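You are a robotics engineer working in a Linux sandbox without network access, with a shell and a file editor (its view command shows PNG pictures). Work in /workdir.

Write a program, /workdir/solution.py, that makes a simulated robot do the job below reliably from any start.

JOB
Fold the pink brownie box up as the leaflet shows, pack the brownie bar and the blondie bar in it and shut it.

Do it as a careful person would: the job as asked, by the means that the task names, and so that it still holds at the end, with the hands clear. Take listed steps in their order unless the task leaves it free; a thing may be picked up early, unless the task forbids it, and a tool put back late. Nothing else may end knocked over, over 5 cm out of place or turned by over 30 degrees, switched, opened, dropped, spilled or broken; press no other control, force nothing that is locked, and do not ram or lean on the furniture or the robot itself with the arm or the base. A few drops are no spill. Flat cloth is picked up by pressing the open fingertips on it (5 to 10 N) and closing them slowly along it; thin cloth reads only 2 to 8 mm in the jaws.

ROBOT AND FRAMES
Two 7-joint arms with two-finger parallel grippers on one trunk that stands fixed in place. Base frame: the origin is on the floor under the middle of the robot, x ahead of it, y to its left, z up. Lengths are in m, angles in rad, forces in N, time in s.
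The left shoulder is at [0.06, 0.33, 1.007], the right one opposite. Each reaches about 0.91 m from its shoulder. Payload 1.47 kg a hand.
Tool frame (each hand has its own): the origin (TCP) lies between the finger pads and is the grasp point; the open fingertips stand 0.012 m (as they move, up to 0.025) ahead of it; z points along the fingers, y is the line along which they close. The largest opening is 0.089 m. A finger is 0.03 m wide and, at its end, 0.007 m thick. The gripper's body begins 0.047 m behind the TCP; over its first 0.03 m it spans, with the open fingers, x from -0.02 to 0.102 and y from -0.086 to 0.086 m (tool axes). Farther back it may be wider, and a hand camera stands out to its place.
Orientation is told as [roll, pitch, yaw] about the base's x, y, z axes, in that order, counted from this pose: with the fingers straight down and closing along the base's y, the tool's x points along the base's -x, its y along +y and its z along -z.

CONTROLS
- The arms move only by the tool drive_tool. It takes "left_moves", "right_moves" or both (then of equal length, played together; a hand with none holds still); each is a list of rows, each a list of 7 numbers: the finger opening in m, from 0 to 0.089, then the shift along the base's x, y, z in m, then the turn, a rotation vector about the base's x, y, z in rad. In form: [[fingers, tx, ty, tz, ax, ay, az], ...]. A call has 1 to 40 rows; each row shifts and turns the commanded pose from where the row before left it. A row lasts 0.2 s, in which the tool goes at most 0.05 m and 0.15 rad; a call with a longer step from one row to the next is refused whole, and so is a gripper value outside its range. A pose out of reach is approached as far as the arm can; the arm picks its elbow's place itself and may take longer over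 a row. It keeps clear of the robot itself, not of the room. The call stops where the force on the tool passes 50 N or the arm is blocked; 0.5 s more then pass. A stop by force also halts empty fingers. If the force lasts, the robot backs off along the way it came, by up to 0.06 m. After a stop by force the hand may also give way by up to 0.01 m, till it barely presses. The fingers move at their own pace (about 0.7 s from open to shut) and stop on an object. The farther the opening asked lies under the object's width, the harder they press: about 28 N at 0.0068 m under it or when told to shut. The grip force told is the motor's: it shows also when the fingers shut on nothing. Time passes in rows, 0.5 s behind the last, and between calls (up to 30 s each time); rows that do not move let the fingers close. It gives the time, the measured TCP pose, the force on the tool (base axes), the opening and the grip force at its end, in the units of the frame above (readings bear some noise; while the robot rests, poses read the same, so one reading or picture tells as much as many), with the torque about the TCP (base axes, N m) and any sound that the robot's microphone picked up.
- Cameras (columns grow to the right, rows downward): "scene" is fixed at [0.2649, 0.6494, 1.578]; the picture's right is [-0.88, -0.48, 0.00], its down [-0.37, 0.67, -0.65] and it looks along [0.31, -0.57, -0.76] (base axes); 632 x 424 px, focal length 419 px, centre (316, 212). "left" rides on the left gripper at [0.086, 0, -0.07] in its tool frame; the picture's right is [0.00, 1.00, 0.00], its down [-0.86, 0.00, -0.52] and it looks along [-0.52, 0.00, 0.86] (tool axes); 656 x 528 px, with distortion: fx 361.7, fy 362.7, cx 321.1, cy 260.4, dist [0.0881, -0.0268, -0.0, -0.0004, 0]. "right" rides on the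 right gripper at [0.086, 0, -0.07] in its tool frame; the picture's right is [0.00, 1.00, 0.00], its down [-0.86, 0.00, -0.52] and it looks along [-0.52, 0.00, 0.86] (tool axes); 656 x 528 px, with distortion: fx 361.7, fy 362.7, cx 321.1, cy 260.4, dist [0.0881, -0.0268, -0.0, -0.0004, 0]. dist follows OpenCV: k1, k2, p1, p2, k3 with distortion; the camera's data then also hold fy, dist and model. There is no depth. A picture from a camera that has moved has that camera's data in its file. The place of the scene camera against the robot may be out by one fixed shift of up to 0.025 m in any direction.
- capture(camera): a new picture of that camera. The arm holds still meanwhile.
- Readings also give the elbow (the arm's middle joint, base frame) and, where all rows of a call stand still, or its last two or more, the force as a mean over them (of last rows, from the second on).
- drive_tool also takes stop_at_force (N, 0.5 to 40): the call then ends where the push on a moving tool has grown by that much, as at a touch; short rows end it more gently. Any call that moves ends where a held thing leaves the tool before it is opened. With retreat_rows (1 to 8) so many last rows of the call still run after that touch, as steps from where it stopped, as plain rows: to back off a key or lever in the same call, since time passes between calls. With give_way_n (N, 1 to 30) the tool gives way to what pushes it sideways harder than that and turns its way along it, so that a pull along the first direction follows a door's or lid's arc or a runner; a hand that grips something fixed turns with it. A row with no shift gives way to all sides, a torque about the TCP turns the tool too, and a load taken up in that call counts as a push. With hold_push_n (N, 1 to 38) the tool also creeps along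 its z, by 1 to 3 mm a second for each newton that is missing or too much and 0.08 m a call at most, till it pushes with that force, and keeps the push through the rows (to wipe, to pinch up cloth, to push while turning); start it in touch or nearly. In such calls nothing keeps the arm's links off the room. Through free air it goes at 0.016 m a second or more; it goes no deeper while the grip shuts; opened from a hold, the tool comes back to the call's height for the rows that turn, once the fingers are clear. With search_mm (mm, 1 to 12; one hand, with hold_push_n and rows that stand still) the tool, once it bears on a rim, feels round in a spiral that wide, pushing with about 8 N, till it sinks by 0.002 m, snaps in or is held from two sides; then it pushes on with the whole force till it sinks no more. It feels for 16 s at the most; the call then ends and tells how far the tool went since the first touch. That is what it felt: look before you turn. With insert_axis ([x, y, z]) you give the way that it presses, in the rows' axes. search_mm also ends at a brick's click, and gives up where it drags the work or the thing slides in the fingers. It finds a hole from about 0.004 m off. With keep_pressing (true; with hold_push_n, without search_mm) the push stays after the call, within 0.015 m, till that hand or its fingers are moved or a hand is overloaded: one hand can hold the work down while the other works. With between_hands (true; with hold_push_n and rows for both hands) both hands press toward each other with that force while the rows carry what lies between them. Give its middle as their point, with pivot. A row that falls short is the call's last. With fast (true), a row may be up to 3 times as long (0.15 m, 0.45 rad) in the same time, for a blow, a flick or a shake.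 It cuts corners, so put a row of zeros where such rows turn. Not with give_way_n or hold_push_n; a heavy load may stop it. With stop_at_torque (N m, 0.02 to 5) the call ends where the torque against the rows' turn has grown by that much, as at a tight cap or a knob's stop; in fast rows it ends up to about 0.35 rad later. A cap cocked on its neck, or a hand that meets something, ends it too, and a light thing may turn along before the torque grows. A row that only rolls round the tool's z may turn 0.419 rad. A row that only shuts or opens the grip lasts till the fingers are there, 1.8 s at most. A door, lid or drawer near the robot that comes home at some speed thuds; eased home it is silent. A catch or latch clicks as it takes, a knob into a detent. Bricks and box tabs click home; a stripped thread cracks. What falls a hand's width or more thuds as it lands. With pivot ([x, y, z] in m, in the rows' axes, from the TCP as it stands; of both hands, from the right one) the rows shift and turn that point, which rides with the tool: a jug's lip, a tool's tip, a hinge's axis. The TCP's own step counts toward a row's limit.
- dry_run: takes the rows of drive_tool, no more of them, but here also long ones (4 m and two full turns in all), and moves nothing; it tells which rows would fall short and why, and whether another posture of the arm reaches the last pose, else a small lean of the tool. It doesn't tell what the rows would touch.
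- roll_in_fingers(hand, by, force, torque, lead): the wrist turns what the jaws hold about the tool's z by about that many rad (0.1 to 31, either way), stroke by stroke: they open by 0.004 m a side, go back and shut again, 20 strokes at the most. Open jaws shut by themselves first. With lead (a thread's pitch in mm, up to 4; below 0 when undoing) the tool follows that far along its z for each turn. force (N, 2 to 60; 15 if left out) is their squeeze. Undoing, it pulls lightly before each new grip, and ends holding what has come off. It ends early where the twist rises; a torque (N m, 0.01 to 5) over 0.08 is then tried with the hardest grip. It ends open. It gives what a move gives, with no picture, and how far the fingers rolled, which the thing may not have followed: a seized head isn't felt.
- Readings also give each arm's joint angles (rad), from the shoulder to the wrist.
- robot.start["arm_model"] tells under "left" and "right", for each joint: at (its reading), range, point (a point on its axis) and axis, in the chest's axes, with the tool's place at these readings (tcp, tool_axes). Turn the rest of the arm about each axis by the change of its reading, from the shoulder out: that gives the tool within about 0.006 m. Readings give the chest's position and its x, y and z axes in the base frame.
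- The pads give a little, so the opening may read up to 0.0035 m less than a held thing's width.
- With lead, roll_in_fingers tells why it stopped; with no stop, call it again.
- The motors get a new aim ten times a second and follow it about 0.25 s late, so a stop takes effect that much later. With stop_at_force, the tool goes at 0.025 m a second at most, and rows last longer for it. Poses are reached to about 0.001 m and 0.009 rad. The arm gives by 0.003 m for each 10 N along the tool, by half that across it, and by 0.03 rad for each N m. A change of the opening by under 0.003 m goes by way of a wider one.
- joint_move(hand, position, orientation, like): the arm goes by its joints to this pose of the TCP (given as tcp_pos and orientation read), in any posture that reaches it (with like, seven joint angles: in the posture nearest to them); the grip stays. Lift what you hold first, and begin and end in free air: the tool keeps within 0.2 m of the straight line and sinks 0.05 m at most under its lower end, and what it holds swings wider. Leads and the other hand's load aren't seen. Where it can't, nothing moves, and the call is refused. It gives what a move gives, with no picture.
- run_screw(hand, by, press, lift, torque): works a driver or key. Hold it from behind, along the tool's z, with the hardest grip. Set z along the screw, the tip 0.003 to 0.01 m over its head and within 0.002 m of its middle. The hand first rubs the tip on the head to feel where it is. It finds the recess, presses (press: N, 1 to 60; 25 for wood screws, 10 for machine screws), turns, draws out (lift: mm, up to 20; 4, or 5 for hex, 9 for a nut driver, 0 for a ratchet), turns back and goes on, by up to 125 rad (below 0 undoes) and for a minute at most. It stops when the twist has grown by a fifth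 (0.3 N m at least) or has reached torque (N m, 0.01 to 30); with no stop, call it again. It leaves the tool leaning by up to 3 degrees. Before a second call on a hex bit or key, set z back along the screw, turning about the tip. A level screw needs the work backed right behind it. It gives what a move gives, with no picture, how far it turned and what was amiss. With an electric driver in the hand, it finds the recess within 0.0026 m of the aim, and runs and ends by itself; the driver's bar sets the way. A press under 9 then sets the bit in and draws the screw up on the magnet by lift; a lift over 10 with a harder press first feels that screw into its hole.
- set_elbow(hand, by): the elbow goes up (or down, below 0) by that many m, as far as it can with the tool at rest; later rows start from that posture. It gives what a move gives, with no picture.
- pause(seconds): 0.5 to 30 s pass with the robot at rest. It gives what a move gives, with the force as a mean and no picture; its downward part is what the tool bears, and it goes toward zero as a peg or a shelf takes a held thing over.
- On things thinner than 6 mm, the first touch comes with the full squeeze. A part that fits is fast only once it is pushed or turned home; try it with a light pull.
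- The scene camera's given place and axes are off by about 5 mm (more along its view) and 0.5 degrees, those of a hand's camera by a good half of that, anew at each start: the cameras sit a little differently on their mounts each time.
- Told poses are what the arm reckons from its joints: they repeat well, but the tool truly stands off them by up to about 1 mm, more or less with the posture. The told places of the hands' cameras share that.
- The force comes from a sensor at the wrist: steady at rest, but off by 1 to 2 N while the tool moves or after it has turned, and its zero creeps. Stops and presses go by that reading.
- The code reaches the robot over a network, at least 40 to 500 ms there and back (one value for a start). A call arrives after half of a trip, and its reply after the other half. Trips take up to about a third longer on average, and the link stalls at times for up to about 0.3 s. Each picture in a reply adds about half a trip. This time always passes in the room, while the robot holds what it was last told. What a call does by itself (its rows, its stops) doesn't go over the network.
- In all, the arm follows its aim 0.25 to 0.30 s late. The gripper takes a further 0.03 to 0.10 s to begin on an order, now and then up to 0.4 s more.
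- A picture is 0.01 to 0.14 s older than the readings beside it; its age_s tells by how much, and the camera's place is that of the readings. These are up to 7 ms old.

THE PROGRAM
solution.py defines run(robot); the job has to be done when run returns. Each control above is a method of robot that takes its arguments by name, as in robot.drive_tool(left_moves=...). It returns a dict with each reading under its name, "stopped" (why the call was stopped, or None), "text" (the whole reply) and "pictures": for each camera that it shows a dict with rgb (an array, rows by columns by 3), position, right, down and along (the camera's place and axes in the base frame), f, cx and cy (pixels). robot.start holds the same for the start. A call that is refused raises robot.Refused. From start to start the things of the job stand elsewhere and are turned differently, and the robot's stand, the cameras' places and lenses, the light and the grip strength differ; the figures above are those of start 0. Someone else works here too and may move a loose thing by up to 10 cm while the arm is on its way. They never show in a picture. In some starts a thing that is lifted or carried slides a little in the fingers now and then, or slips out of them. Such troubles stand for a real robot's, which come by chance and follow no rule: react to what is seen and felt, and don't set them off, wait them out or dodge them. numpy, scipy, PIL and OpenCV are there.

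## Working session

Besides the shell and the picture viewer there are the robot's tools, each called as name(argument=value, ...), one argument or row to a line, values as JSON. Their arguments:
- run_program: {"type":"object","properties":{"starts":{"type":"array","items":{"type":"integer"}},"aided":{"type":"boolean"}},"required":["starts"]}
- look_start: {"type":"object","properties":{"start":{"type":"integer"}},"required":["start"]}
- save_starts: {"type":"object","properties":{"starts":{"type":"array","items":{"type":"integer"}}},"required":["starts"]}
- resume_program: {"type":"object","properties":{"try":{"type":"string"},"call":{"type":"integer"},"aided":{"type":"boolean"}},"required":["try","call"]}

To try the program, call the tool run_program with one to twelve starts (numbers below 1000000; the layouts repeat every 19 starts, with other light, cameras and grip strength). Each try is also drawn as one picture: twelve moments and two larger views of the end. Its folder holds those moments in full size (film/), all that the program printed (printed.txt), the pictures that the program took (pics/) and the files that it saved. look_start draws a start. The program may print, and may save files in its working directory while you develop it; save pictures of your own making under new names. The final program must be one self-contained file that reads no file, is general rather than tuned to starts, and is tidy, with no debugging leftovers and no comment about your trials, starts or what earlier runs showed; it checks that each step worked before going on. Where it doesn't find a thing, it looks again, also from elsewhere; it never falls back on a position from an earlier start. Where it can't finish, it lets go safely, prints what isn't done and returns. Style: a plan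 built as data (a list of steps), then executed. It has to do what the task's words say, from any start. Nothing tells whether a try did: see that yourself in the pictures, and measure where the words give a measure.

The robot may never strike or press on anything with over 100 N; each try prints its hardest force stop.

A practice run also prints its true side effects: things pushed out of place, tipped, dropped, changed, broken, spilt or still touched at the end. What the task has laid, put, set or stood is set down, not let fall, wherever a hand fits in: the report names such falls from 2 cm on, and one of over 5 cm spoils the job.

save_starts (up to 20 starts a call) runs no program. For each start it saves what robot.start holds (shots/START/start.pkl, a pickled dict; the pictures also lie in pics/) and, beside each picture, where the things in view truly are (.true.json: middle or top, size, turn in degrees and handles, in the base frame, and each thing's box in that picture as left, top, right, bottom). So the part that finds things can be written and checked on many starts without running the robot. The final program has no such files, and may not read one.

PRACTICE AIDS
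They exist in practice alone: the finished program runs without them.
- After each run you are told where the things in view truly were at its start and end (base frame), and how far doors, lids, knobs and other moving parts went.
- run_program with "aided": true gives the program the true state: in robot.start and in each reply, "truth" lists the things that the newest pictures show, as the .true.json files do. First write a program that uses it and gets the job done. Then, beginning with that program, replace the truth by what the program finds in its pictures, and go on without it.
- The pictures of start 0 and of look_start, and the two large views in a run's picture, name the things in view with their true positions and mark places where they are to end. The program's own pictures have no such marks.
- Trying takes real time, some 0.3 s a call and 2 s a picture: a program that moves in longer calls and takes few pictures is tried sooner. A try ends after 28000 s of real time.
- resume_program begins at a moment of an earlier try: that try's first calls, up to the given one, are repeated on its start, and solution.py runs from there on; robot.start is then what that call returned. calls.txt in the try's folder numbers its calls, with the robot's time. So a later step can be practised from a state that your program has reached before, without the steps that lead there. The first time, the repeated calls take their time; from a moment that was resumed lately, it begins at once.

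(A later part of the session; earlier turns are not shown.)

View /workdir/m.png

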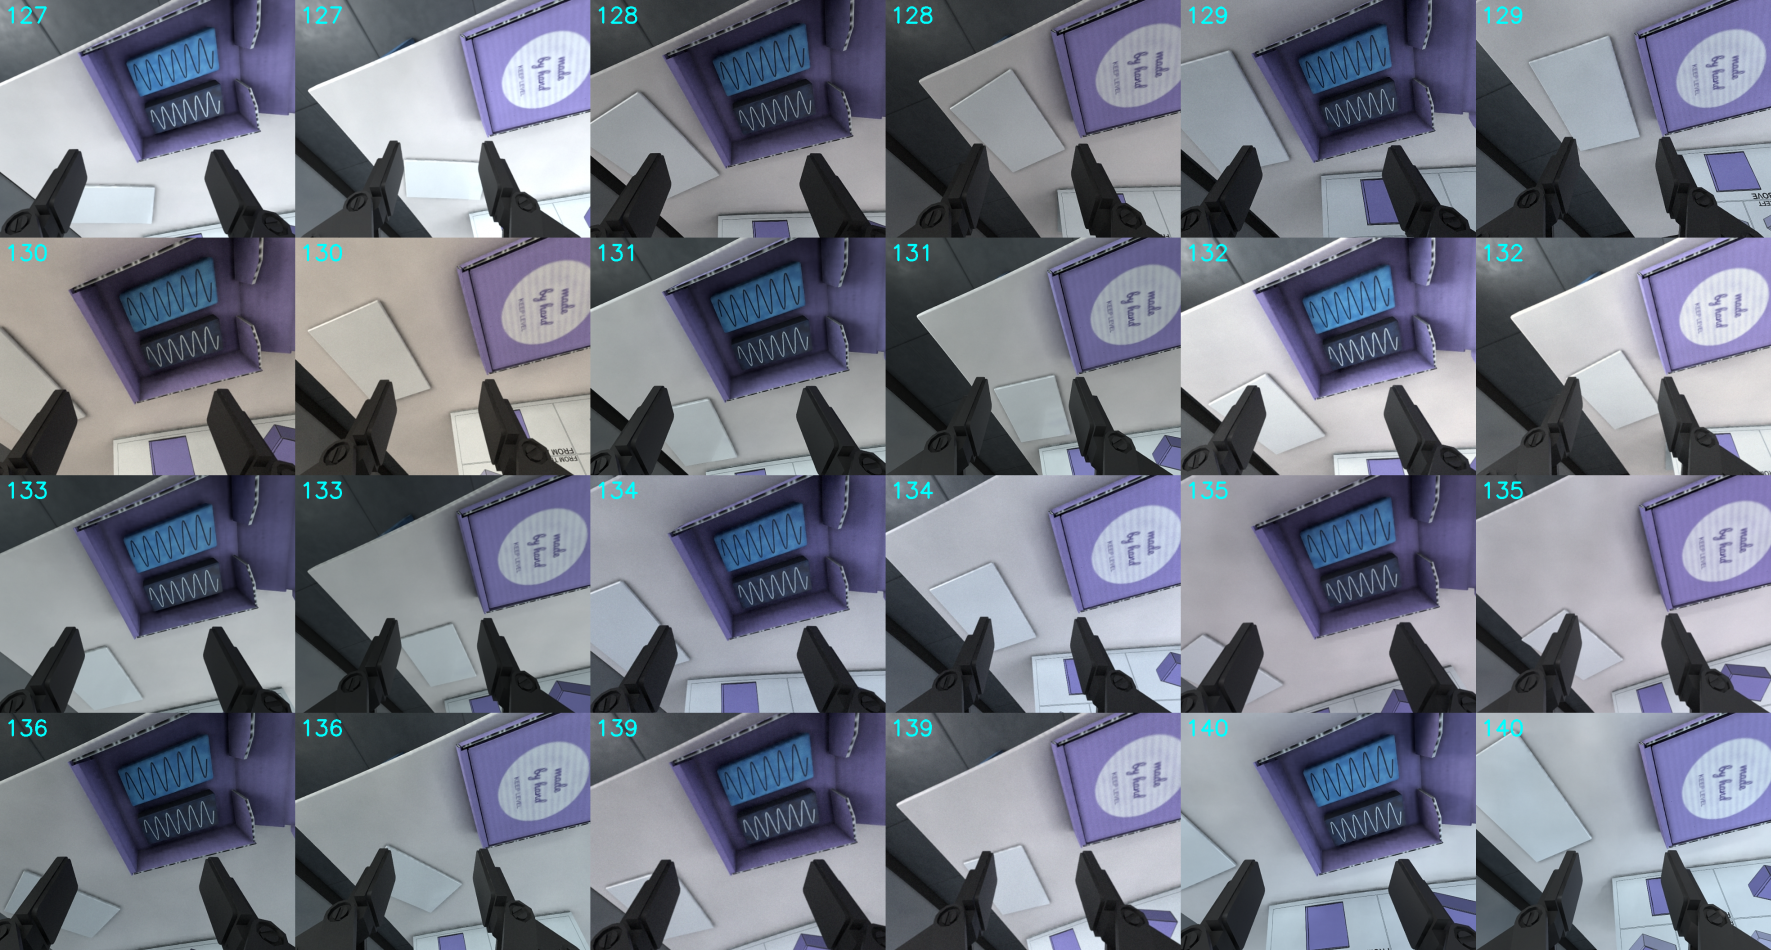

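```bash
cd /workdir && cat dev/parts/p4_job.py
```

```text
# ---------------------------------------------------------------- the job

READY = {"left": (vec(410, 200, 0), (1.3, -0.3, -0.8, 2.0, 0.0, 1.3, -2.6)),
         "right": (vec(410, -200, 0), (0.1, -0.3, 0.3, 2.0, 0.0, 1.3, -2.6))}
PARKED = {"left": Pose(vec(0, 170, 225), ACROSS, 60), "right": Pose(vec(-20, -130, 170), turn(Z, -20), 60)}
TRAY_SPOT = resting_pose(0, 35, lean(Y, 15) * ACROSS)
SLANTED = lean(-Y, 25)
EASIEST_X = 490.0
UPRIGHT_REACH = 690.0
PAD_GIVE = 0.05
FINGER = 7.0


class Job:
    """The skills, and what is known of the things."""

    def __init__(self, robot):
        self.rig = Rig(robot)
        self.cameras = defaultdict(Camera)
        self.box = make_box()
        self.bars = {name: make_bar(name) for name in ("brownie", "blondie")}
        self.ceiling = max(self.rig.pose(hand).tip[2] for hand in HANDS)
        self.table_edge = self.leaflet = self.slab = self.place = None
        self.rolled = self.locked = False
        self.lifted = set()

    # ---- moving

    def go(self, **ways):
        self.rig.go(self.box.frame, **ways)
        for hand in ways:
            if self.pose(hand).tip[2] > 62 and not self.pose(hand).push.any():
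                self.rig.arms[hand].settle(self.rig.reply)

    def pose(self, hand):
        return self.rig.pose(hand, self.box.frame)

    def over(self, hand, goal, height):
        """Waypoints up to the height and across to above the goal."""
        here = self.pose(hand)
        return [here.moved(0 * Z), here.moved(Z * max(0, height - here.tip[2])), goal.moved(Z * max(0, height - goal.tip[2]))]

    def hop(self, hand, goal, height):
        return self.over(hand, goal, height) + [goal]

    def park(self, aside=0):
        self.rise(110)
        for hand, way in (("right", -1), ("left", 1)):
            spot = PARKED[hand].moved(vec(0, way, 0.5) * aside)
            x, y, _ = self.pose(hand).tip - spot.tip
            self.go(**{hand: [spot.moved(vec(x, y, 0) if hand == "left" else min(x, 0) * X), spot]})
            self.rig.restore_posture(hand)

    def let_go(self):
        """Ends all pushing and opens fingers that grip something."""
        for hand in HANDS:
            pose, opening = self.pose(hand), self.rig.opening(hand)
            self.go(**{hand: [pose.moved(0 * Z, gap=min(88.9, opening + 16) if self.rig.grips(hand) else pose.gap)] * 2})

    def rise(self, height):
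        self.go(**{hand: self.over(hand, self.pose(hand), height)[:2] for hand in HANDS})

    def hold(self, hand, spot, force, height=70):
        """Presses the card down at the spot."""
        here = self.pose(hand)
        if not here.push.any() or np.linalg.norm(here.tip - spot.tip) > 6:
            self.go(**{hand: self.over(hand, spot, height)})
            self.look()
            self.go(**{hand: pressing(spot, force)})

    # ---- looking

    def views(self, *names):
        links = np.vstack([arm.links() for arm in self.rig.arms.values()])
        return [View(self.cameras[name], self.rig.robot.capture(camera=name)["pictures"][name], links)
                for name in names or HANDS]

    def see(self, *guesses, scope=1):
        return track(self.box, self.views(), *guesses, scope=scope)

    def look(self, *guesses):
        """Makes sure in the middle of a step that the box is where and how it is thought to be."""
        before = self.box.frame
        if not self.see(*guesses):
            raise Trouble("the box does not look as it should")
        if apart(before, self.box.frame) > 15:
            raise Trouble("the box has moved")

    def regain(self, *guesses):
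        """Finds the box from above, with the hands out of the way."""
        for aside, scope in ((0, 1), (90, 3)):
            self.park(aside)
            if self.see(*guesses, scope=scope):
                return
        raise Trouble("the box is not to be seen")

    def seek(self, bar):
        """Finds a bar that is not where it was thought to be."""
        for shift in (vec(0, 0, 190), vec(-90, 90, 190), vec(60, -110, 190)):
            spot = Pose(np.clip(self.slab.origin + shift, (380, -300, 0), (640, 0, 2000)), turn(Z, -20), 88.9)
            self.go(right=self.over("right", spot.within(self.box.frame), 110))
            if find_bar(bar, self.views(), 320):
                return
        raise Trouble(f"the {bar.name} is not to be seen")

    def survey(self):
        """Finds the blank, the table, the leaflet and the bars, and learns how the cameras sit."""
        rig, box = self.rig, self.box
        self.glance()
        self.cameras.clear()
        middle = box.frame.out(vec(0, 60, 200)) - 45 * X
        middle[0] = max(middle[0], 410)
        aside = Pose(vec(min(middle[0], 560), middle[1] - 310, middle[2]), turn(Z, -20), 88.9)
        around = []
        for yaw in (20, 110, 200, 290):
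            rig.go(BASE, left=[Pose(middle, turn(Z, yaw), 88.9)], right=[aside])
            around += self.views("left")
            if yaw > 90:
                rig.restore_posture("left")
        others = self.views("right")
        find_blank(box, around)
        calibrate(box, around, {"x": 30, "y": 30, "z": 30, "yaw": 5})
        self.touch_table()
        calibrate(box, around, {"x": 10, "y": 10, "yaw": 2})
        calibrate(box, others, {})
        self.table_edge = find_table_edge(box, around[1:])
        self.leaflet = find_leaflet(box, around + others)
        self.slab = Frame(box.frame.origin + vec(0, -250, SLAB[2] + BAR_HEIGHT / 2), 0.0)
        for bar in self.bars.values():
            bar.state.update(zip("xyz", self.slab.origin))
            if not find_bar(bar, around + others, 320):
                self.seek(bar)
        brownie, blondie = (bar.frame for bar in self.bars.values())
        self.slab = Frame((brownie.origin + blondie.origin) / 2, brownie.yaw)

    def glance(self):
        """Brings the arms into their working posture and finds the blank roughly."""
        self.rise(self.ceiling - self.box.state["z"])
        for width in (1.0, 1.7):
            for hand, (point, posture) in READY.items():
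                self.rig.swing(hand, Pose(point * (1, width, 1) + self.ceiling * Z, UPRIGHT, 88.9), posture)
            self.cameras.clear()
            if find_blank(self.box, self.views("scene", *HANDS)):
                return
        raise Trouble("the blank is not to be seen")

    def touch_table(self):
        """Takes the table's height from a fingertip that presses on the blank."""
        spot = resting_pose(0, 40, ACROSS)
        self.go(left=[spot.moved(25 * Z)])
        unloaded = self.rig.force("left")[2]
        for depth in range(4, 20, 3):
            self.go(left=[spot.moved(-depth * Z, step=6)])
            force = self.rig.force("left")[2] - unloaded
            if force > 5:
                self.box.state["z"] = self.rig.tip("left")[2] - CARD + PAD_GIVE * force
                self.go(left=[spot.moved(25 * Z)])
                return
        raise Trouble("the table is not where it was seen")

    # ---- placing the box

    def choose_place(self, yaw, spots, front, overhang):
        """A frame for the box at the first of the spots where its front is clear of the bars' slab, shifted to lie
        on the table and short of the leaflet. The near edge, this far out, lies well on or well off the table."""
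        slab = np.vstack([bar.frame.out(ground(0 * Z, 70, 10)[2:-2].reshape(-1, 3)) for bar in self.bars.values()])
        for x, y in spots:
            x = max(self.table_edge + 85, min(x, self.leaflet - 195))
            if abs(x - overhang - self.table_edge) < 8:
                x = self.table_edge + overhang - 10
            place = Frame(vec(x, y, self.box.state["z"]), yaw)
            across, along, _ = place.into(slab).T
            if np.all(along < np.interp(np.abs(across), *front)):
                break
        return place

    def place_blank(self):
        spots = [(EASIEST_X, y) for y in range(150, 320, 5)]
        self.place = self.choose_place(-8, spots, ((85, 135, 150), (-205, -160, 300)), 118)
        self.bring()

    def place_tray(self):
        """The farther to the left the tray has to stand, the nearer it is put, so that the right hand reaches the lid."""
        spots = [(EASIEST_X - np.clip(y - 130, 0, 40), y) for y in range(100, 320, 5)]
        self.place = self.choose_place(-2, spots, ((95, 150, 170), (-105, -60, 300)), 102)
        self.bring()

    def bring(self):
        """Slides the box to its place."""
        for tolerance in (14, 14, 18, 22, 26, 35):
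            if apart(self.box.frame, self.place) < tolerance:
                return
            if self.locked:
                self.pull()
            else:
                self.drag()
            self.box.state.update(zip("xyz", self.place.origin), yaw=self.place.yaw)
            self.rise(110)
            if not self.see():
                self.regain()
        raise Trouble("the box does not slide into place")

    def drag(self):
        """Slides the blank under the fingertips of both hands, lightly and slowly so that it does not jolt."""
        frame, flat = self.box.frame, self.box.state["near side"] < 10
        inboard = np.clip(self.table_edge + 35 - frame.out(155 * Y)[0], 0, 50)
        spots = {"right": resting_pose(0, -105 if flat else -5, turn(Z, -20 - max(0, frame.yaw)) * lean(-Y, 15 if flat else 8)),
                 "left": resting_pose(inboard, 155, ACROSS)}
        self.go(**{hand: self.over(hand, spot, 30 if flat else 100) for hand, spot in spots.items()})
        self.look()
        self.go(**{hand: pressing(spot, 7) for hand, spot in spots.items()})
        self.rig.go(BASE, **{hand: carried(self.pose(hand), self.box.frame, self.place, 4.5, 1.1) for hand in HANDS})

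    def pull(self):
        """Slides the tray by its front wall."""
        grip = Pose(vec(0, -78, 30), UPRIGHT, 30)
        self.go(left=self.over("left", PARKED["left"], 225), right=self.over("right", grip, 70))
        self.rig.restore_posture("left")
        self.look()
        self.go(right=[grip, replace(grip, gap=6), replace(grip, gap=6)])
        way = carried(self.pose("right"), self.box.frame, self.place, 9)
        self.rig.go(BASE, right=way + way[-1:] * 2 + [replace(way[-1], gap=30)] * 2)

    # ---- folding

    def stroke(self, hand, panel, stations):
        """Runs a stroke while the other hand braces the card against it; gives the force at its end."""
        hold, poses = self.pose(OTHER[hand]), panel.stroke(stations)
        brace = [replace(hold, push=hold.push[2] * Z - 0.6 * (pose.push @ panel.inward) * panel.inward) for pose in poses]
        self.go(**{hand: poses, OTHER[hand]: brace})
        return self.rig.force(hand)

    def pry(self, part, panel):
        """Raises a short panel off the table by the friction of a pad pushed against its edge."""
        for squeeze in (14, 14, 18):
            if self.box.state[part] > 12:
                return
            self.go(left=[panel.pad(*touch_edge(0)[0])])
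            loaded = self.stroke("left", panel, touch_edge(squeeze) + [(angle, -2, 0, 8, squeeze, 0.31 * squeeze) for angle in (14, 60)])
            free = self.stroke("left", panel, [(60, 0, 0, 8, 0, 0), (50, 10, 0, 8, 0, 0), (22, 12, 0, 8, 0, 0)])
            self.look({part: 24 if np.linalg.norm(loaded - free) > 2 else 0})
        if self.box.state[part] <= 12:
            raise Trouble("its edge does not come off the table")

    def crease(self, panel, angle, seconds, release):
        """Bends a half-raised panel to the angle, holds it there and eases it back; it keeps about half of the bend."""
        stations = [(22, 10, 9, 8, 0, 0), (22, 0, 9, 8, 0, 0), (40, -1, 9, 8, 3, 3), (70, 0, 9, 8, 0, 4)]
        self.stroke("left", panel, stations + [(angle, 0, 9, 5, 0, 4)] * (1 + seconds * 5))
        self.go(left=[panel.pad(now, 0, 9, 5, 0, 0) for now in np.linspace(angle - 15, release, 6)]
                + [panel.pad(release, 0, 9, 5, 0, 0).moved(45 * Z)])

    def fold_side(self, side):
        panel = Panel(vec(76, 22, 0) * (side, 1, 1), -side * X, 46, ACROSS)
        self.go(left=self.over("left", panel.pad(*touch_edge(0)[0]), 70))
        self.hold("right", resting_pose(-35 * side, -22, lean(-Y, 30)), 28, 25)
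        self.pry(SIDES[side] + " side", panel)
        self.crease(panel, 135, 6, 54)

    def fold_ear(self, side, end):
        """Sweeps an ear of a raised side round and holds it bent back, so that it stays square."""
        hand, wrist = ("left", ALONG) if end > 0 else ("right", UPRIGHT)

        def at(angle, off=0.0):
            along, normal = vec(-side * sin(angle), end * cos(angle), 0), vec(side * cos(angle), end * sin(angle), 0)
            stand_off = HALF + off + np.abs(normal) @ vec(15, 7, 0)
            return Pose(vec(80 * side, 78 * end, 16) + np.interp(angle, (0, 60), (45, 34)) * along + stand_off * normal,
                        lean(end * Y, 12) * wrist, 0.0)
        beside = at(0, 14 + 46 * cos(self.box.state[SIDES[side] + " side"])).moved(20 * Z)
        self.go(**{hand: self.over(hand, beside, 70)})
        if end > 0:
            self.hold("right", resting_pose(0, -35, SLANTED), 15, 25)
        else:
            self.hold("left", TRAY_SPOT, 25)
        sweep = [at(angle) for angle in np.linspace(0, 163, 14)]
        self.go(**{hand: [beside, beside, at(0, 14)] + sweep + sweep[-1:] * 18})
        self.go(**{hand: [at(angle) for angle in (145, 120, 95, 70)] + [at(70).moved(55 * Z)]})

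    def raise_front(self):
        panel = Panel(-81.5 * Y, Y, 99.5, UPRIGHT)
        self.go(right=self.over("right", panel.pad(*touch_edge(0)[0]), 90))
        self.hold("left", TRAY_SPOT, 25)
        if self.box.state["front wall"] < 20:
            self.go(right=[panel.pad(*touch_edge(0)[0])])
            self.stroke("right", panel, touch_edge(7) + [(6, -2, 0, 8, 7, 0.4), (17, -3, 0, 8, 7, 1), (2, -2, 0, 8, 7, 0), (2, 6, 0, 8, 0, 0)])
            self.stroke("right", panel, touch_edge(5) + [(15, -3, 2, 25, 5, 1), (40, -3, 9, 25, 0, 2)])
        else:
            self.stroke("right", panel, [(15, 12, 9, 25, 0, 0), (20, -3, 9, 25, 0, 0), (40, -3, 9, 25, 0, 2)])
        self.stroke("right", panel, [(45, -3, 9, 25, 0, 2), (55, -2, 9, 20, 0, 2), (75, -2, 9, 8, 0, 2)] + [(94, -2, 9, 8, 0, 2)] * 8)
        self.go(right=[panel.pad(now, 0, 9, 8, 0, 0) for now in np.linspace(80, 35, 4)] + [panel.pad(35, 0, 9, 8, 0, 0).moved(58 * Z)])

    def lock_front(self):
        """Makes the front a double wall round the ears and presses its tabs home."""
        if not self.clicks():
            self.roll_inner_wall()
            self.seat_tabs()
        for x in (0, -42, 42):
            top = Pose(vec(x, -76, 51), UPRIGHT, 0)
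            self.go(right=self.over("right", top, 60) + [replace(top, push=-force * Z, step=4) for force in (3, 8, 14, 22, 32, 32, 32)])
            if self.clicks() >= 2:
                break
        self.go(right=[top.moved(30 * Z)], left=self.over("left", self.pose("left"), 85))
        if not self.clicks():
            raise Trouble("the tabs did not click")
< truncated lines 306-376 >
...hes the lid over."""
        lid = Panel(81.5 * Y, -Y, 201, ACROSS, 0.0, -15.0)

        def on_wing(angle, gap):
            point = lid.hinge + vec(-71.8 - 0.3 * gap, 0, HALF) + 115 * lid.radial(angle) + 14 * lid.tangent(angle)
            return Pose(point, lean(Y, 20 - angle) * ACROSS, gap)
        self.hold("right", resting_pose(0, 10, SLANTED), 10, 75)
        firmly = [replace(self.pose("right"), push=-25 * Z)]
        if self.box.state["back wall"] < 20:
            self.go(left=self.hop("left", on_wing(0, 48), 70))
            self.go(left=[on_wing(0, gap) for gap in range(48, -1, -8)])
            self.go(left=[on_wing(angle, 0) for angle in (0, *range(0, 55, 6))] + [on_wing(54, 0)] * 15, right=firmly)
            self.go(left=[on_wing(angle, 0) for angle in (46, 38, 30)] + [on_wing(30, 48)])
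        under = self.get_behind(lid)
        self.go(right=firmly)
        self.stroke("left", lid, under + [(55, 1, 25, 25, 0, 0), (80, 0, 25, 25, 0, 0)])
        self.stroke("left", lid, [(80, 0, 25, 25, 0, 0)] + [(104, 0, 25, 25, 0, 0)] * 20)
        self.go(left=[lid.pad(now, 3, 25, 25, 0, 0) for now in range(90, 15, -10)])

    def get_behind(self, lid):
        """Takes the left hand round to the outside of the lid; gives the stations that bring it in under the edge."""
        _, along, height = self.pose("left").tip
        stations = [(np.clip(self.box.state["back wall"] - 15, 11, 25), beyond, 22, 8, 0, 0) for beyond in (15, 1)]
        self.go(left=self.hop("left", lid.pad(*stations[0]), 0 if along > 260 and height < 50 else max(135, height)))
        return stations

    # ---- packing and shutting

    def grip_on(self, bar):
        """The right hand's pose round a bar, in the bar's frame; for a far bar it leans toward the shoulder."""
        frame = bar.frame
        toward = (self.rig.arms["right"].points[1] * 1e3 - frame.origin) * (1, 1, 0)
        tilt = np.clip((np.linalg.norm(toward) - UPRIGHT_REACH) / 4.5, 0, 25)
        rot = lean(toward, tilt) * turn(Z, (frame.yaw + 195) % 180 - 195)
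        return Pose(frame.origin - (4 - 0.3 * tilt) * Z, rot, 70).within(frame)

    def pack(self, name, gap):
        bar = self.bars[name]
        self.go(left=self.over("left", PARKED["left"].moved(80 * Y), 225))
        self.rig.restore_posture("left")
        if bar.name in self.lifted and self.packed(bar):
            return
        grip = self.pick_up(bar, gap)
        source = grip.out_of(bar.frame)
        try:
            self.put_in(bar, grip)
        except Trouble:
            self.put_back(bar, grip, source.within(self.box.frame))
            raise
        if not self.packed(bar):
            raise Trouble("the bar does not lie in the box")

    def pick_up(self, bar, gap):
        """Closes the fingers on the bar, to this opening; gives the grip in the bar's frame."""
        grip = self.close_in(bar)
        self.descend(bar, grip.moved(grip.rot.apply(Z) * (tip_length(gap) - tip_length(grip.gap))))
        self.lifted.add(bar.name)
        self.rig.set_gap("right", gap)
        return self.rig.pose("right", bar.frame)

    def holds(self, bar, grip):
        """Whether the bar is felt in the fingers or else seen there."""
        if self.rig.grips("right"):
            return True
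        hand, view = self.rig.pose("right"), self.views("right")[0]
        turned = hand.rot * grip.rot.inv()
        x, y, z = hand.tip - turned.apply(grip.tip)
        mask = view.silhouette(bar, bar.points(x=x, y=y, z=z, yaw=np.degrees(turned.as_rotvec()[2])))[0]
        return np.sum(mask * view.maps(bar.name)[1]) > 0.2 * mask.sum()

    def carry(self, way):
        self.go(right=[replace(pose, step=min(pose.step, 20)) for pose in way])

    def close_in(self, bar):
        """Brings the open fingers to just over the bar, following it if it has moved; gives the grip."""
        for _ in range(6):
            self.go(right=self.over("right", self.grip_on(bar).out_of(bar.frame).within(self.box.frame), 80))
            if self.relocate(bar) > 40:
                continue
            play, walls = (self.play_beside(bar, thing) for thing in (self.other_than(bar), self.box))
            if play < 7 and not self.inside(bar):
                self.stagger()
                continue
            grip = replace(self.grip_on(bar), gap=BAR_WIDTH + np.clip(min(play, walls - 6), 7, 24))
            self.descend(bar, grip.moved(30 * Z))
            if self.relocate(bar) < 6:
                return replace(self.grip_on(bar), gap=grip.gap)
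        raise Trouble("the fingers find no way round the bar")

    def relocate(self, bar):
        """Looks where the bar lies, and on what; gives how far that is from where it was thought to be."""
        before = bar.frame
        for _ in range(2):
            if not find_bar(bar, self.views(), 320):
                self.seek(bar)
                return np.inf
            on_slab = np.all(np.abs(self.slab.into(bar.frame.origin))[:2] < SLAB[:2] / 2)
            height = self.box.state["z"] + BAR_HEIGHT / 2 + (SLAB[2] if on_slab else CARD if self.inside(bar) else 0)
            if abs(height - bar.state["z"]) < 1:
                break
            bar.state["z"] = height
        return np.linalg.norm(bar.frame.origin - before.origin) + abs(bar.frame.yaw - before.yaw) / 2

    def descend(self, bar, pose):
        """Lowers the right hand to a pose in the bar's frame."""
        free, height = self.rig.force("right")[2], self.rig.pose("right", bar.frame).tip[2]
        self.rig.go(bar.frame, right=[pose.moved((height - pose.tip[2]) * Z), replace(pose, step=12)])
        if self.rig.force("right")[2] > free + 4:
            raise Trouble("the fingers have landed on something")

    def play_beside(self, bar, thing):
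        """The room that the thing leaves beside a finger on the bar's flank (mm)."""
        along, across, up = bar.frame.into(thing.points()).T
        return np.min(np.abs(across[(np.abs(along) < 18) & (up < 45)]), initial=99) - BAR_WIDTH / 2 - FINGER

    def stagger(self):
        """Slides two bars that lie too close for a finger past each other, lengthwise."""
        first, second = self.bars.values()
        ahead = second.frame.into(first.frame.origin)[0]
        forward = second.frame.rot.apply(np.copysign(1, ahead) * X)
        for bar, way in ((first, forward), (second, -forward)):
            way, by = np.sign(way @ bar.frame.rot.apply(X)) * X, (76 - abs(ahead)) / 2
            behind = self.grip_on(bar).moved(-73 * way, gap=16)
            self.go(right=self.over("right", behind.out_of(bar.frame).within(self.box.frame), 80))
            self.descend(bar, behind)
            self.rig.go(bar.frame, right=[behind.moved((8 + by) * way, step=6), behind.moved(by * way)])
            bar.state.update(zip("xyz", bar.frame.out(by * way)))

    def put_in(self, bar, grip):
        """Carries the bar low over the table, then over the wall, and lays it in the free half of the box."""
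        other = self.other_than(bar)
        side = -1 if self.inside(other) and self.box.frame.into(other.frame.origin)[0] > 0 else 1
        turned = np.degrees(grip.rot.as_euler("zyx")[0])
        bed = grip.out_of(Frame(vec(30 * side, 0, CARD + BAR_HEIGHT / 2), -90 + 180 * round(turned / 180)))
        start = self.pose("right").moved(28 * Z, step=10)
        short = max(0, 1 - 145 / np.abs(start.tip[:2]).max())
        brink = start.moved(short * (bed.tip - start.tip) * (1, 1, 0))
        over = [bed.moved((brink.tip - bed.tip) * (1, 1, 0) + 59 * Z)] * 2 + [bed.moved(59 * Z)] * 2 + [bed.moved(30 * Z, step=14)]
        for way in ([start, brink], over):
            free = self.rig.force("right")[2]
            self.carry(way)
            if self.rig.force("right")[2] > free + 4:
                raise Trouble("something is in the bar's way")
            self.look()
            if not self.holds(bar, grip):
                raise Trouble("the bar is not in the fingers")
        if self.rig.opening("right") < grip.gap + 0.9:
            print(f"The {bar.name} has given way in the fingers and may be squashed.")
        self.set_down(bar, grip, bed)

    def put_back(self, bar, grip, source):
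        """Returns the bar to where it was taken from, if it is still in the fingers."""
        if self.holds(bar, grip):
            self.carry(self.over("right", source, 70))
            self.set_down(bar, grip, source)

    def set_down(self, bar, grip, bed):
        """Lowers the bar until it is borne, and lets it go."""
        free = self.rig.force("right")[2]
        for height in (14, 0):
            self.go(right=[bed.moved(height * Z, step=4 + height)])
            if self.rig.force("right")[2] > free + 4 or not self.holds(bar, grip):
                break
        self.rig.set_gap("right", BAR_WIDTH + 7)

    def other_than(self, bar):
        return next(each for each in self.bars.values() if each is not bar)

    def inside(self, bar):
        return np.abs(self.box.frame.into(bar.frame.origin)).max() < 60

    def packed(self, bar):
        """Looks into the box. The bar has to lie in it and, if it is the first, to leave one half free."""
        self.go(right=self.over("right", Pose(vec(0, -40, 130), turn(Z, -20), 88.9), 80))
        self.rig.restore_posture("right")
        before = dict(bar.state)
        bar.state.update(zip("xyz", self.box.frame.out((CARD + BAR_HEIGHT / 2) * Z)))
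        if not find_bar(bar, self.views("right"), 60) or not self.inside(bar):
            bar.state = before
            return False
        across = self.box.frame.into(bar.points())[:, 0]
        return self.inside(self.other_than(bar)) or across.min() > -4 or across.max() < 4 or np.abs(across).max() > 66

    def lower_lid(self):
        """Brings the lid over with both wings squeezed in, until they have entered the tray."""
        back = Panel(vec(64, 81.5, 0), -Y, 201, ACROSS, 76.0, -15.0)
        lid = replace(back, hinge=vec(64, 81.5, 48), length=153)
        under = self.get_behind(back)
        self.hold("right", Pose(vec(0, -73, 52.5), SLANTED, 0), 20, 80)
        self.stroke("left", back, under + [(40, 1, 26, 25, 0, 0), (90, 0, 33, 25, 0, 0)])
        self.stroke("left", lid, [(90, 0, 33, 25, 0, 0), (122, 0, 33, 28, 0, 0)])
        self.go(left=[cupping_pose(122, 100)],
                right=self.over("right", Pose(vec(-125, -75, 80), lean(-Y, 10), 0), 80) + [poking_pose(122, 120).moved(0 * Z), poking_pose(122, 100)])
        self.look({"back wall": 90, "lid": 31})
        squeeze = [(122, 90, 1), (122, 80, 4), (122, 73, 7), (122, 67.5, 11), (122, 67.5, 11)]
        lower = [(angle, 67.5, 11) for angle in range(126, 159, 4)]
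        for stations in (squeeze, lower, [(158, 90)]):
            self.go(left=[cupping_pose(*station) for station in stations], right=[poking_pose(*station) for station in stations])

    def shut_lid(self):
        """Tucks the flap behind the front wall and presses the lid home."""
        self.go(left=[cupping_pose(163, 90, 0, 5)], right=[Pose(vec(-110, -105, 70), turn(Z, -10), 0), Pose(vec(0, -105, 57), SLANTED, 0)])
        self.go(right=[Pose(vec(0, -76, 56), SLANTED, 0, step=8)])
        self.go(left=[cupping_pose(170, 90, 0, 5)], right=[Pose(vec(0, -79, 56), SLANTED, 0, step=1)])
        self.go(right=[Pose(vec(0, -130, 80), turn(Z, -15) * SLANTED, 0)])
        for angle in (175, 180, 182):
            self.go(left=[cupping_pose(angle, 90, 0, 5)])
        self.park()


# ---------------------------------------------------------------- the plan

@dataclass
class Step:
    """A skill with its arguments. For each part that it folds: the angle to be expected, and the least that will do."""
    title: str
    skill: object
    arguments: tuple = ()
    folds: dict = field(default_factory=dict)


PLAN = [
    Step("find the blank and the bars", Job.survey),
    Step("slide the blank to where both hands reach it", Job.place_blank),
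    Step("fold the near side up", Job.fold_side, (-1,), {"near side": (78, 64)}),
    Step("fold the far side up", Job.fold_side, (1,), {"far side": (78, 64)}),
    Step("turn the far back ear in", Job.fold_ear, (1, 1), {"far back ear": (90, 70)}),
    Step("turn the near back ear in", Job.fold_ear, (-1, 1), {"near back ear": (90, 70)}),
    Step("turn the far front ear in", Job.fold_ear, (1, -1), {"far front ear": (90, 65)}),
    Step("turn the near front ear in", Job.fold_ear, (-1, -1), {"near front ear": (90, 65)}),
    Step("fold the front wall up", Job.raise_front, (), {"front wall": (44, 30)}),
    Step("roll the inner wall over and lock it", Job.lock_front, (), {"front wall": (90, 82)}),
    Step("slide the tray to where both hands reach the lid", Job.place_tray),
    Step("fold the near wing up", Job.fold_wing, (-1,), {"near wing": (45, 32)}),
    Step("fold the far wing up", Job.fold_wing, (1,), {"far wing": (45, 32)}),
    Step("fold the flap up", Job.fold_flap, (), {"flap": (92, 76)}),
    Step("fold the back wall up", Job.raise_back, (), {"back wall": (41, 28), "lid": (6, -20)}),
    Step("pack the brownie bar", Job.pack, ("brownie", 35)),
    Step("pack the blondie bar", Job.pack, ("blondie", 38)),
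    Step("lower the lid with its wings inside", Job.lower_lid, (),
         {"back wall": (90, 75), "lid": (67, 50), "near wing": (88, 70), "far wing": (88, 70)}),
    Step("tuck the flap in and shut the lid", Job.shut_lid, (),
         {"back wall": (90, 80), "lid": (90, 84), "near wing": (90, 70), "far wing": (90, 70)}),
]
ATTEMPTS = 4


def carry_out(job, step):
    """Does the step and checks it; after a trouble it finds the box anew and tries again. Tells whether it worked."""
    state = job.box.state
    stages = [{part: state[part] + share * (angle - state[part]) for part, (angle, _) in step.folds.items()}
              for share in (1, 0, 0.3, 0.7)][:4 if step.folds else 1]

    def unfolded():
        return [part for part, (_, least) in step.folds.items() if job.box.state[part] < least]
    for attempt in range(ATTEMPTS):
        try:
            if job.place and (attempt or apart(job.box.frame, job.place) > 45):
                job.let_go()
                job.regain(*stages[1:] + stages[:1])
                job.bring()
            step.skill(job, *step.arguments)
            if step.folds and (not job.see(*stages[:2]) or unfolded()):
                job.regain(*stages)
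            if not unfolded():
                return True
            print(f"{step.title}: the {unfolded()[0]} has not stayed folded")
        except (Trouble, job.rig.robot.Refused) as trouble:
            print(f"{step.title}: {trouble}")
    return False


def run(robot):
    job = Job(robot)
    for number, step in enumerate(PLAN):
        if not carry_out(job, step):
            with suppress(Trouble, robot.Refused):
                job.let_go()
                job.rise(110)
            print("Not done:", "; ".join(step.title for step in PLAN[number:]))
            return
    print("The box is folded, packed and shut.")
```

```bash
cd /workdir/runs/093_start128; awk '{printf "%s:%s:%s ", $1,$2,substr($4,1,3)}' calls.txt | head -c 3800; echo; ls pics | head -80 | tr '\n' ' '; cat printed.txt; cd /workdir/dev; cat parts/p1_motion.py
```

```text
1:1.0:dri 2:2.1:joi 3:3.6:joi 4:3.8:cap 5:4.0:cap 6:4.2:cap 7:11.7:dri 8:11.8:cap 9:15.2:dri 10:15.2:cap 11:16.5:joi 12:19.7:dri 13:19.8:cap 14:23.1:dri 15:23.2:cap 16:24.3:joi 17:24.4:cap 18:32.5:dri 19:34.1:dri 20:34.9:dri 21:39.2:dri 22:39.2:cap 23:39.4:cap 24:41.3:dri 25:50.0:dri 26:51.4:dri 27:53.8:dri 28:53.9:cap 29:54.1:cap 30:57.0:dri 31:57.1:cap 32:57.3:cap 33:59.3:dri 34:64.1:dri 35:65.7:dri 36:65.8:cap 37:65.9:cap 38:68.8:dri 39:68.9:cap 40:69.0:cap 41:71.0:dri 42:74.0:dri 43:76.3:dri 44:76.5:cap 45:76.6:cap 46:78.7:dri 47:78.7:cap 48:78.9:cap 49:80.8:dri 50:83.8:dri 51:85.5:dri 52:85.6:cap 53:85.8:cap 54:87.8:dri 55:87.9:cap 56:88.0:cap 57:89.9:dri 58:92.8:dri 59:94.5:dri 60:94.6:cap 61:94.7:cap 62:96.9:dri 63:97.0:cap 64:97.2:cap 65:99.1:dri 66:101.7:dri 67:103.5:dri 68:103.6:cap 69:103.8:cap 70:105.2:dri 71:106.2:dri 72:107.2:dri 73:109.4:dri 74:110.8:joi 75:112.4:dri 76:112.5:cap 77:112.7:cap 78:115.3:dri 79:115.4:cap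 80:115.8:cap 81:117.6:dri 82:120.1:dri 83:121.7:dri 84:121.7:cap 85:121.9:cap 86:124.0:dri 87:124.1:cap 88:124.2:cap 89:126.0:dri 90:128.2:dri 91:129.8:dri 92:129.9:cap 93:130.1:cap 94:132.2:dri 95:132.3:cap 96:132.4:cap 97:134.4:dri 98:136.6:dri 99:138.3:dri 100:138.5:cap 101:138.6:cap 102:141.0:dri 103:141.1:cap 104:141.3:cap 105:143.2:dri 106:145.4:dri 107:147.1:dri 108:147.2:cap 109:147.4:cap 110:149.6:dri 111:149.7:cap 112:149.8:cap 113:151.6:dri 114:153.7:dri 115:155.3:dri 116:155.4:cap 117:155.5:cap 118:157.7:dri 119:157.8:cap 120:157.9:cap 121:160.1:dri 122:162.1:dri 123:163.7:dri 124:163.8:cap 125:163.9:cap 126:166.2:dri 127:166.2:cap 128:166.4:cap 129:168.3:dri 130:170.4:dri 131:172.0:dri 132:172.1:cap 133:172.2:cap 134:174.5:dri 135:174.6:cap 136:174.7:cap 137:176.6:dri 138:178.7:dri 139:180.3:dri 140:180.4:cap 141:180.5:cap 142:182.7:dri 143:182.7:cap 144:182.9:cap 145:184.8:dri 146:186.8:dri 147:188.4:dri 148:188.5:cap 149:188.6:cap 150:190.9:dri 151:191.0:cap 152:191.1:cap 153:192.8:dri 154:194.8:dri 155:196.4:dri 156:196.5:cap 157:196.7:cap 158:199.4:dri 159:201.6:dri 160:201.6:cap 161:201.8:cap 162:204.0:dri 163:205.0:dri 164:207.1:dri 165:208.6:dri 166:209.6:dri 167:211.2:dri 168:213.2:dri 169:214.3:joi 170:216.9:dri 171:217.1:cap 172:217.2:cap 173:221.6:dri 174:221.7:cap 175:221.8:cap 176:223.8:dri 177:226.0:dri 178:227.8:dri 179:227.8:cap 180:228.0:cap 181:230.0:dri 182:230.2:cap 183:230.4:cap 184:232.3:dri 185:233.7:dri 186:235.3:dri 187:235.3:cap 188:235.5:cap 189:238.2:dri 190:240.2:dri 191:240.2:cap 192:240.4:cap 193:242.8:dri 194:243.8:dri 195:248.2:dri 196:250.8:dri 197:250.8:cap 198:251.0:cap 199:260.2:dri 200:263.3:dri 201:265.6:dri 202:265.7:cap 203:265.8:cap 204:269.4:dri 205:271.2:dri 206:271.3:cap 207:271.4:cap 208:273.6:dri 209:275.0:dri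 210:279.4:dri 211:281.8:dri 212:281.9:cap 213:282.1:cap 214:291.1:dri 215:294.2:dri 216:297.2:dri 217:297.2:cap 218:297.4:cap 219:302.6:dri 220:304.5:dri 221:304.6:cap 222:304.8:cap 223:306.7:dri 224:314.3:dri 225:316.3:dri 226:316.4:cap 227:316.5:cap 228:319.8:dri 229:327.4:dri 230:329.4:dri 231:329.6:cap 232:329.7:cap 233:333.1:dri 234:337.5:dri 235:337.6:cap 236:337.7:cap 237:340.1:dri 238:347.8:dri 239:350.3:dri 240:350.4:cap 241:350.6:cap 242:354.1:dri 243:361.7:dri 244:363.7:dri 245:363.8:cap 246:363.9:cap 247:366.7:dri 248:369.2:dri 249:371.6:dri 250:373.1:joi 251:373.1:cap 252:373.3:cap 253:377.4:dri 254:379.6:dri 255:379.7:cap 256:379.8:cap 257:382.2:dri 258:383.4:dri 259:387.2:dri 260:390.8:dri 261:395.1:dri 262:397.6:dri 263:397.7:cap 264:397.9:cap 265:401.5:dri 266:404.0:dri 267:404.1:cap 268:404.2:cap 269:409.8:dri 270:413.1:dri 271:414.7:dri 272:415.7:dri 273:420.5:dri 274:421.3:dri 275:422.1:dri 276:422.9:dri 277:424.0:dri 278:424.9:dri 279:425.7:dri 280:426.5:dri 281:427.3:dri 282:428.1:dri 283:428.9:dri 284:429.7:dri 285
000_left.json 000_left.png 000_right.json 000_right.png 000_scene.json 000_scene.png 004_scene.json 004_scene.png 005_left.json 005_left.png 006_right.json 006_right.png 009_left.json 009_left.png 011_left.json 011_left.png 015_left.json 015_left.png 017_left.json 017_left.png 019_right.json 019_right.png 026_left.json 026_left.png 027_right.json 027_right.png 033_left.json 033_left.png 034_right.json 034_right.png 037_left.json 037_left.png 038_right.json 038_right.png 043_left.json 043_left.png 044_right.json 044_right.png 046_left.json 046_left.png 047_right.json 047_right.png 053_left.json 053_left.png 054_right.json 054_right.png 056_left.json 056_left.png 057_right.json 057_right.png 062_left.json 062_left.png 063_right.json 063_right.png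 065_left.json 065_left.png 066_right.json 066_right.png 071_left.json 071_left.png 072_right.json 072_right.png 075_left.json 075_left.png 076_right.json 076_right.png 081_left.json 081_left.png 082_right.json 082_right.png 090_left.json 090_left.png 091_right.json 091_right.png 094_left.json 094_left.png 095_right.json 095_right.png 100_left.json 100_left.png slide the blank to where both hands reach it: the box does not slide into place
fold the near side up: stopped in row 8 (right hand): the force on the tool passed its limit at 50 N (the readings are from after the stop); the commanded pose is now the measured one
The box is folded, packed and shut.
"""Folds the pink brownie box, packs the brownie bar and the blondie bar in it and shuts it.

PLAN, at the end, lists the steps in the leaflet's order. A hinged model of the blank is fitted to the hand cameras'
pictures; it tells where the box is and, after each step, whether the fold has held. Units: mm, degrees, newtons.
"""
import re
from collections import defaultdict
from contextlib import suppress
from dataclasses import dataclass, field, replace

import cv2
import numpy as np
from scipy.spatial.transform import Rotation

HANDS = ("left", "right")
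X, Y, Z = np.eye(3)


class Trouble(Exception):
    """A step that did not work."""


def vec(*values):
    return np.array(values, float)


def turn(axis, degrees):
    return Rotation.from_rotvec(np.radians(degrees) * axis)


def cos(degrees):
    return np.cos(np.radians(degrees))


def sin(degrees):
    return np.sin(np.radians(degrees))


def lean(toward, degrees):
    """Tips an upright hand's body toward a level direction."""
    return turn(np.cross(Z, toward) / np.linalg.norm(toward), degrees)


@dataclass
class Frame:
    """A level frame: its origin in the base frame (mm) and its yaw (degrees)."""
    origin: np.ndarray
    yaw: float

    @property
    def rot(self):
        return turn(Z, self.yaw)

    def out(self, points):
        return self.origin + self.rot.apply(points)

    def into(self, points):
        return self.rot.inv().apply(points - self.origin)


BASE = Frame(np.zeros(3), 0.0)


# ---------------------------------------------------------------- motion

@dataclass
class Pose:
    """A waypoint: the point midway between the fingertips (mm), the turn from fingers-down,
    the opening (mm), the force to exert there (N) and the longest step per row (mm)."""
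    tip: np.ndarray
    rot: Rotation
    gap: float
    push: np.ndarray = field(default_factory=lambda: np.zeros(3))
    step: float = 35.0

    def moved(self, shift, **changes):
        return replace(self, tip=self.tip + shift, **{"push": np.zeros(3), "step": 35.0, **changes})

    def out_of(self, frame):
        return replace(self, tip=frame.out(self.tip), rot=frame.rot * self.rot, push=frame.rot.apply(self.push))

    def within(self, frame):
        back = frame.rot.inv()
        return replace(self, tip=frame.into(self.tip), rot=back * self.rot, push=back.apply(self.push))


def tip_length(gap):
    """How far the fingertips stand ahead of the TCP: the fingers swing on 55 mm links."""
    return np.sqrt(55.0 ** 2 - (gap / 2 - 8.95) ** 2) - 30.0


class Arm:
    """One arm: its kinematics, its springiness and the pose that it was last told."""
    JOINT_STIFFNESS = vec(1600, 1150, 800, 900, 1500, 650, 1500)
    GIVE_ALONG, GIVE_ACROSS = 0.26, 0.19

    def __init__(self, name, start):
        model = start["arm_model"][name]
        chest, axes = vec(*start["chest position"]), np.array(start["chest axes"])
        self.name = name
        self.zero = np.array(model["at"])
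        self.points = chest + np.array(model["point"]) @ axes
        self.axes = np.array(model["axis"]) @ axes
        self.axes /= np.linalg.norm(self.axes, axis=1)[:, None]
        self.tool_point = chest + np.array(model["tcp"]) @ axes
        self.tool_axes = (np.array(model["tool_axes"]) @ axes).T
        self.joints, self.unloaded = self.zero, vec(*start[name + "_wrist_force"])
        self.adopt(start, float(np.clip(start[name + "_gripper_width"] * 1e3, 0, 88.9)))

    def measured(self, reply):
        return vec(*reply[self.name + "_tcp_pos"]) * 1e3, Rotation.from_euler("xyz", reply[self.name + "_orientation"])

    def adopt(self, reply, gap):
        """Takes the measured pose, less the arm's give under its load, as the commanded one."""
        tcp, self.rot = self.measured(reply)
        self.tcp = tcp - self.compliance() @ (reply[self.name + "_wrist_force"] - self.unloaded)
        self.pose = Pose(tcp - self.rot.apply(Z) * tip_length(gap), self.rot, gap)
        self.readings = 0

    def settle(self, reply):
        """A stop leaves the commanded pose in doubt; the mean of the readings in free air tells it."""
        tcp, rot = self.measured(reply)
        self.unloaded = vec(*reply[self.name + "_wrist_force"])
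        self.readings += 1
        self.tcp = self.tcp + (tcp - self.tcp) / self.readings
        self.rot = Rotation.from_rotvec((rot * self.rot.inv()).as_rotvec() / self.readings) * self.rot

    def forward(self, joints):
        """The TCP (m), the tool's axes, the joints' points and the Jacobian."""
        rot, shift, points, axes = np.eye(3), np.zeros(3), [], []
        turns = Rotation.from_rotvec(self.axes * (joints - self.zero)[:, None]).as_matrix()
        for point, axis, own in zip(self.points, self.axes, turns):
            points.append(rot @ point + shift)
            axes.append(rot @ axis)
            shift, rot = shift + rot @ (point - own @ point), rot @ own
        tcp, points, axes = rot @ self.tool_point + shift, np.array(points), np.array(axes)
        return tcp, rot @ self.tool_axes, points, np.vstack([np.cross(axes, tcp - points).T, axes.T])

    def links(self):
        """Points along the arm from the shoulder to the gripper's body (mm)."""
        tcp, axes, points, _ = self.forward(self.joints)
        chain = np.vstack([points, tcp - 0.1 * axes[:, 2]]) * 1e3
        return np.linspace(chain[:-1], chain[1:], 9).reshape(-1, 3)

    def compliance(self):
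        """How far the tool gives under a force, in mm per N."""
        _, axes, _, jacobian = self.forward(self.joints)
        along = np.outer(axes[:, 2], axes[:, 2])
        return (1e3 * jacobian[:3] / self.JOINT_STIFFNESS @ jacobian[:3].T
                + self.GIVE_ALONG * along + self.GIVE_ACROSS * (np.eye(3) - along))

    def sample(self, waypoints):
        """Cuts the way through the waypoints into one pose per row."""
        poses, last = [], self.pose
        for goal in waypoints:
            swing = (goal.rot * last.rot.inv()).as_rotvec()
            count = max(1, int(np.ceil(max(np.linalg.norm(goal.tip - last.tip) / goal.step,
                                           np.linalg.norm(goal.push - last.push) / 10,
                                           np.linalg.norm(swing) / 0.125, abs(goal.gap - last.gap) / 24))))
            for part in np.arange(1, count + 1) / count:
                poses.append(Pose(last.tip + part * (goal.tip - last.tip),
                                  Rotation.from_rotvec(part * swing) * last.rot,
                                  last.gap + part * (goal.gap - last.gap),
                                  last.push + part * (goal.push - last.push), goal.step + 1))
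            last = goal
        return poses

    def rows(self, poses):
        """The rows for these poses; a push is made by aiming past the touch by the arm's give."""
        give, rows = self.compliance(), []
        for pose in poses:
            tcp = pose.tip + pose.rot.apply(Z) * tip_length(pose.gap) + give @ pose.push
            row = [pose.gap / 1e3, *(tcp - self.tcp) / 1e3, *(pose.rot * self.rot.inv()).as_rotvec()]
            rows.append([float(value) for value in row])
            self.tcp, self.rot, self.pose = tcp, pose.rot, pose
        return rows


class Rig:
    """Both arms, driven through waypoints."""
    THIRD_JOINT = {"left": -0.3, "right": 0.45}

    def __init__(self, robot):
        self.robot = robot
        self.reply = robot.start
        self.arms = {hand: Arm(hand, robot.start) for hand in HANDS}
        self.heard = ""
        self.note(robot.start)

    def note(self, reply):
        self.reply = reply
        self.heard += reply["text"]
        for hand, arm in self.arms.items():
            arm.joints = vec(*reply[hand + "_joint angles"])

    def pose(self, hand, frame=BASE):
        return self.arms[hand].pose.within(frame)

    def force(self, hand):
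        return vec(*self.reply[hand + "_wrist_force"])

    def opening(self, hand):
        return self.reply[hand + "_gripper_width"] * 1e3

    def grips(self, hand):
        """Whether the fingers press on something between them."""
        return self.reply[hand + "_gripper_force"] > 1.2 and self.opening(hand) > max(1.5, self.arms[hand].pose.gap)

    def tip(self, hand):
        """The measured point midway between the fingertips."""
        tcp, rot = self.arms[hand].measured(self.reply)
        return tcp - rot.apply(Z) * tip_length(self.opening(hand))

    def go(self, frame, **ways):
        """Moves each named hand through its waypoints, given in the frame; the other keeps its pose and push.
        Card that slips off a finger also ends a call, as a thing that has left the tool; the move then goes on."""
        ways = {hand: [pose.out_of(frame) for pose in ways.get(hand, ())] for hand in HANDS}
        while any(ways.values()):
            tracks = {hand: arm.sample(ways[hand]) or [arm.pose] for hand, arm in self.arms.items()}
            total = max(map(len, tracks.values()))
            for track in tracks.values():
                track += [track[-1]] * (total - len(track))
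            done = min(40, total)
            self.note(self.robot.drive_tool(**{hand + "_moves": self.arms[hand].rows(track[:done])
                                               for hand, track in tracks.items()}))
            stop = self.reply["stopped"] or " ".join(re.findall(r"\w+ hand out of reach", self.reply["text"]))
            if stop:
                row = re.search(r"row (\d+)", stop)
                done = min(int(row.group(1)) if row else done, total - 1)
                for hand, arm in self.arms.items():
                    arm.adopt(self.reply, tracks[hand][done].gap)
                if "left the tool" not in stop:
                    raise Trouble(stop)
            ways = {hand: track[done:] for hand, track in tracks.items()}

    def set_gap(self, hand, gap):
        """Moves the fingers alone and by a single order, which is gentlest on a soft thing."""
        arm = self.arms[hand]
        self.note(self.robot.drive_tool(**{hand + "_moves": [[float(gap) / 1e3, 0, 0, 0, 0, 0, 0]] * 7}))
        arm.pose = Pose(arm.tcp - arm.rot.apply(Z) * tip_length(gap), arm.rot, gap)

    def swing(self, hand, pose, like):
        """Goes by the joints to a pose in free air, in the posture nearest to the given one."""
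        arm = self.arms[hand]
        tcp = pose.tip + pose.rot.apply(Z) * tip_length(arm.pose.gap)
        self.note(self.robot.joint_move(hand=hand, position=(tcp / 1e3).tolist(),
                                        orientation=pose.rot.as_euler("xyz").tolist(), like=list(like)))
        arm.adopt(self.reply, arm.pose.gap)
        if self.reply["stopped"]:
            raise Trouble(self.reply["stopped"])
        arm.tcp, arm.rot, arm.pose, arm.readings = tcp, pose.rot, replace(pose, gap=arm.pose.gap), 10

    def restore_posture(self, hand):
        """Undoes the drift of the elbow, by which the first and third joints turn against each other."""
        arm = self.arms[hand]
        drift = arm.joints[2] - self.THIRD_JOINT[hand]
        if abs(drift) > 0.2:
            self.swing(hand, arm.pose, (arm.joints + drift * vec(1, 0, -1, 0, 0, 0, 0)).tolist())
```

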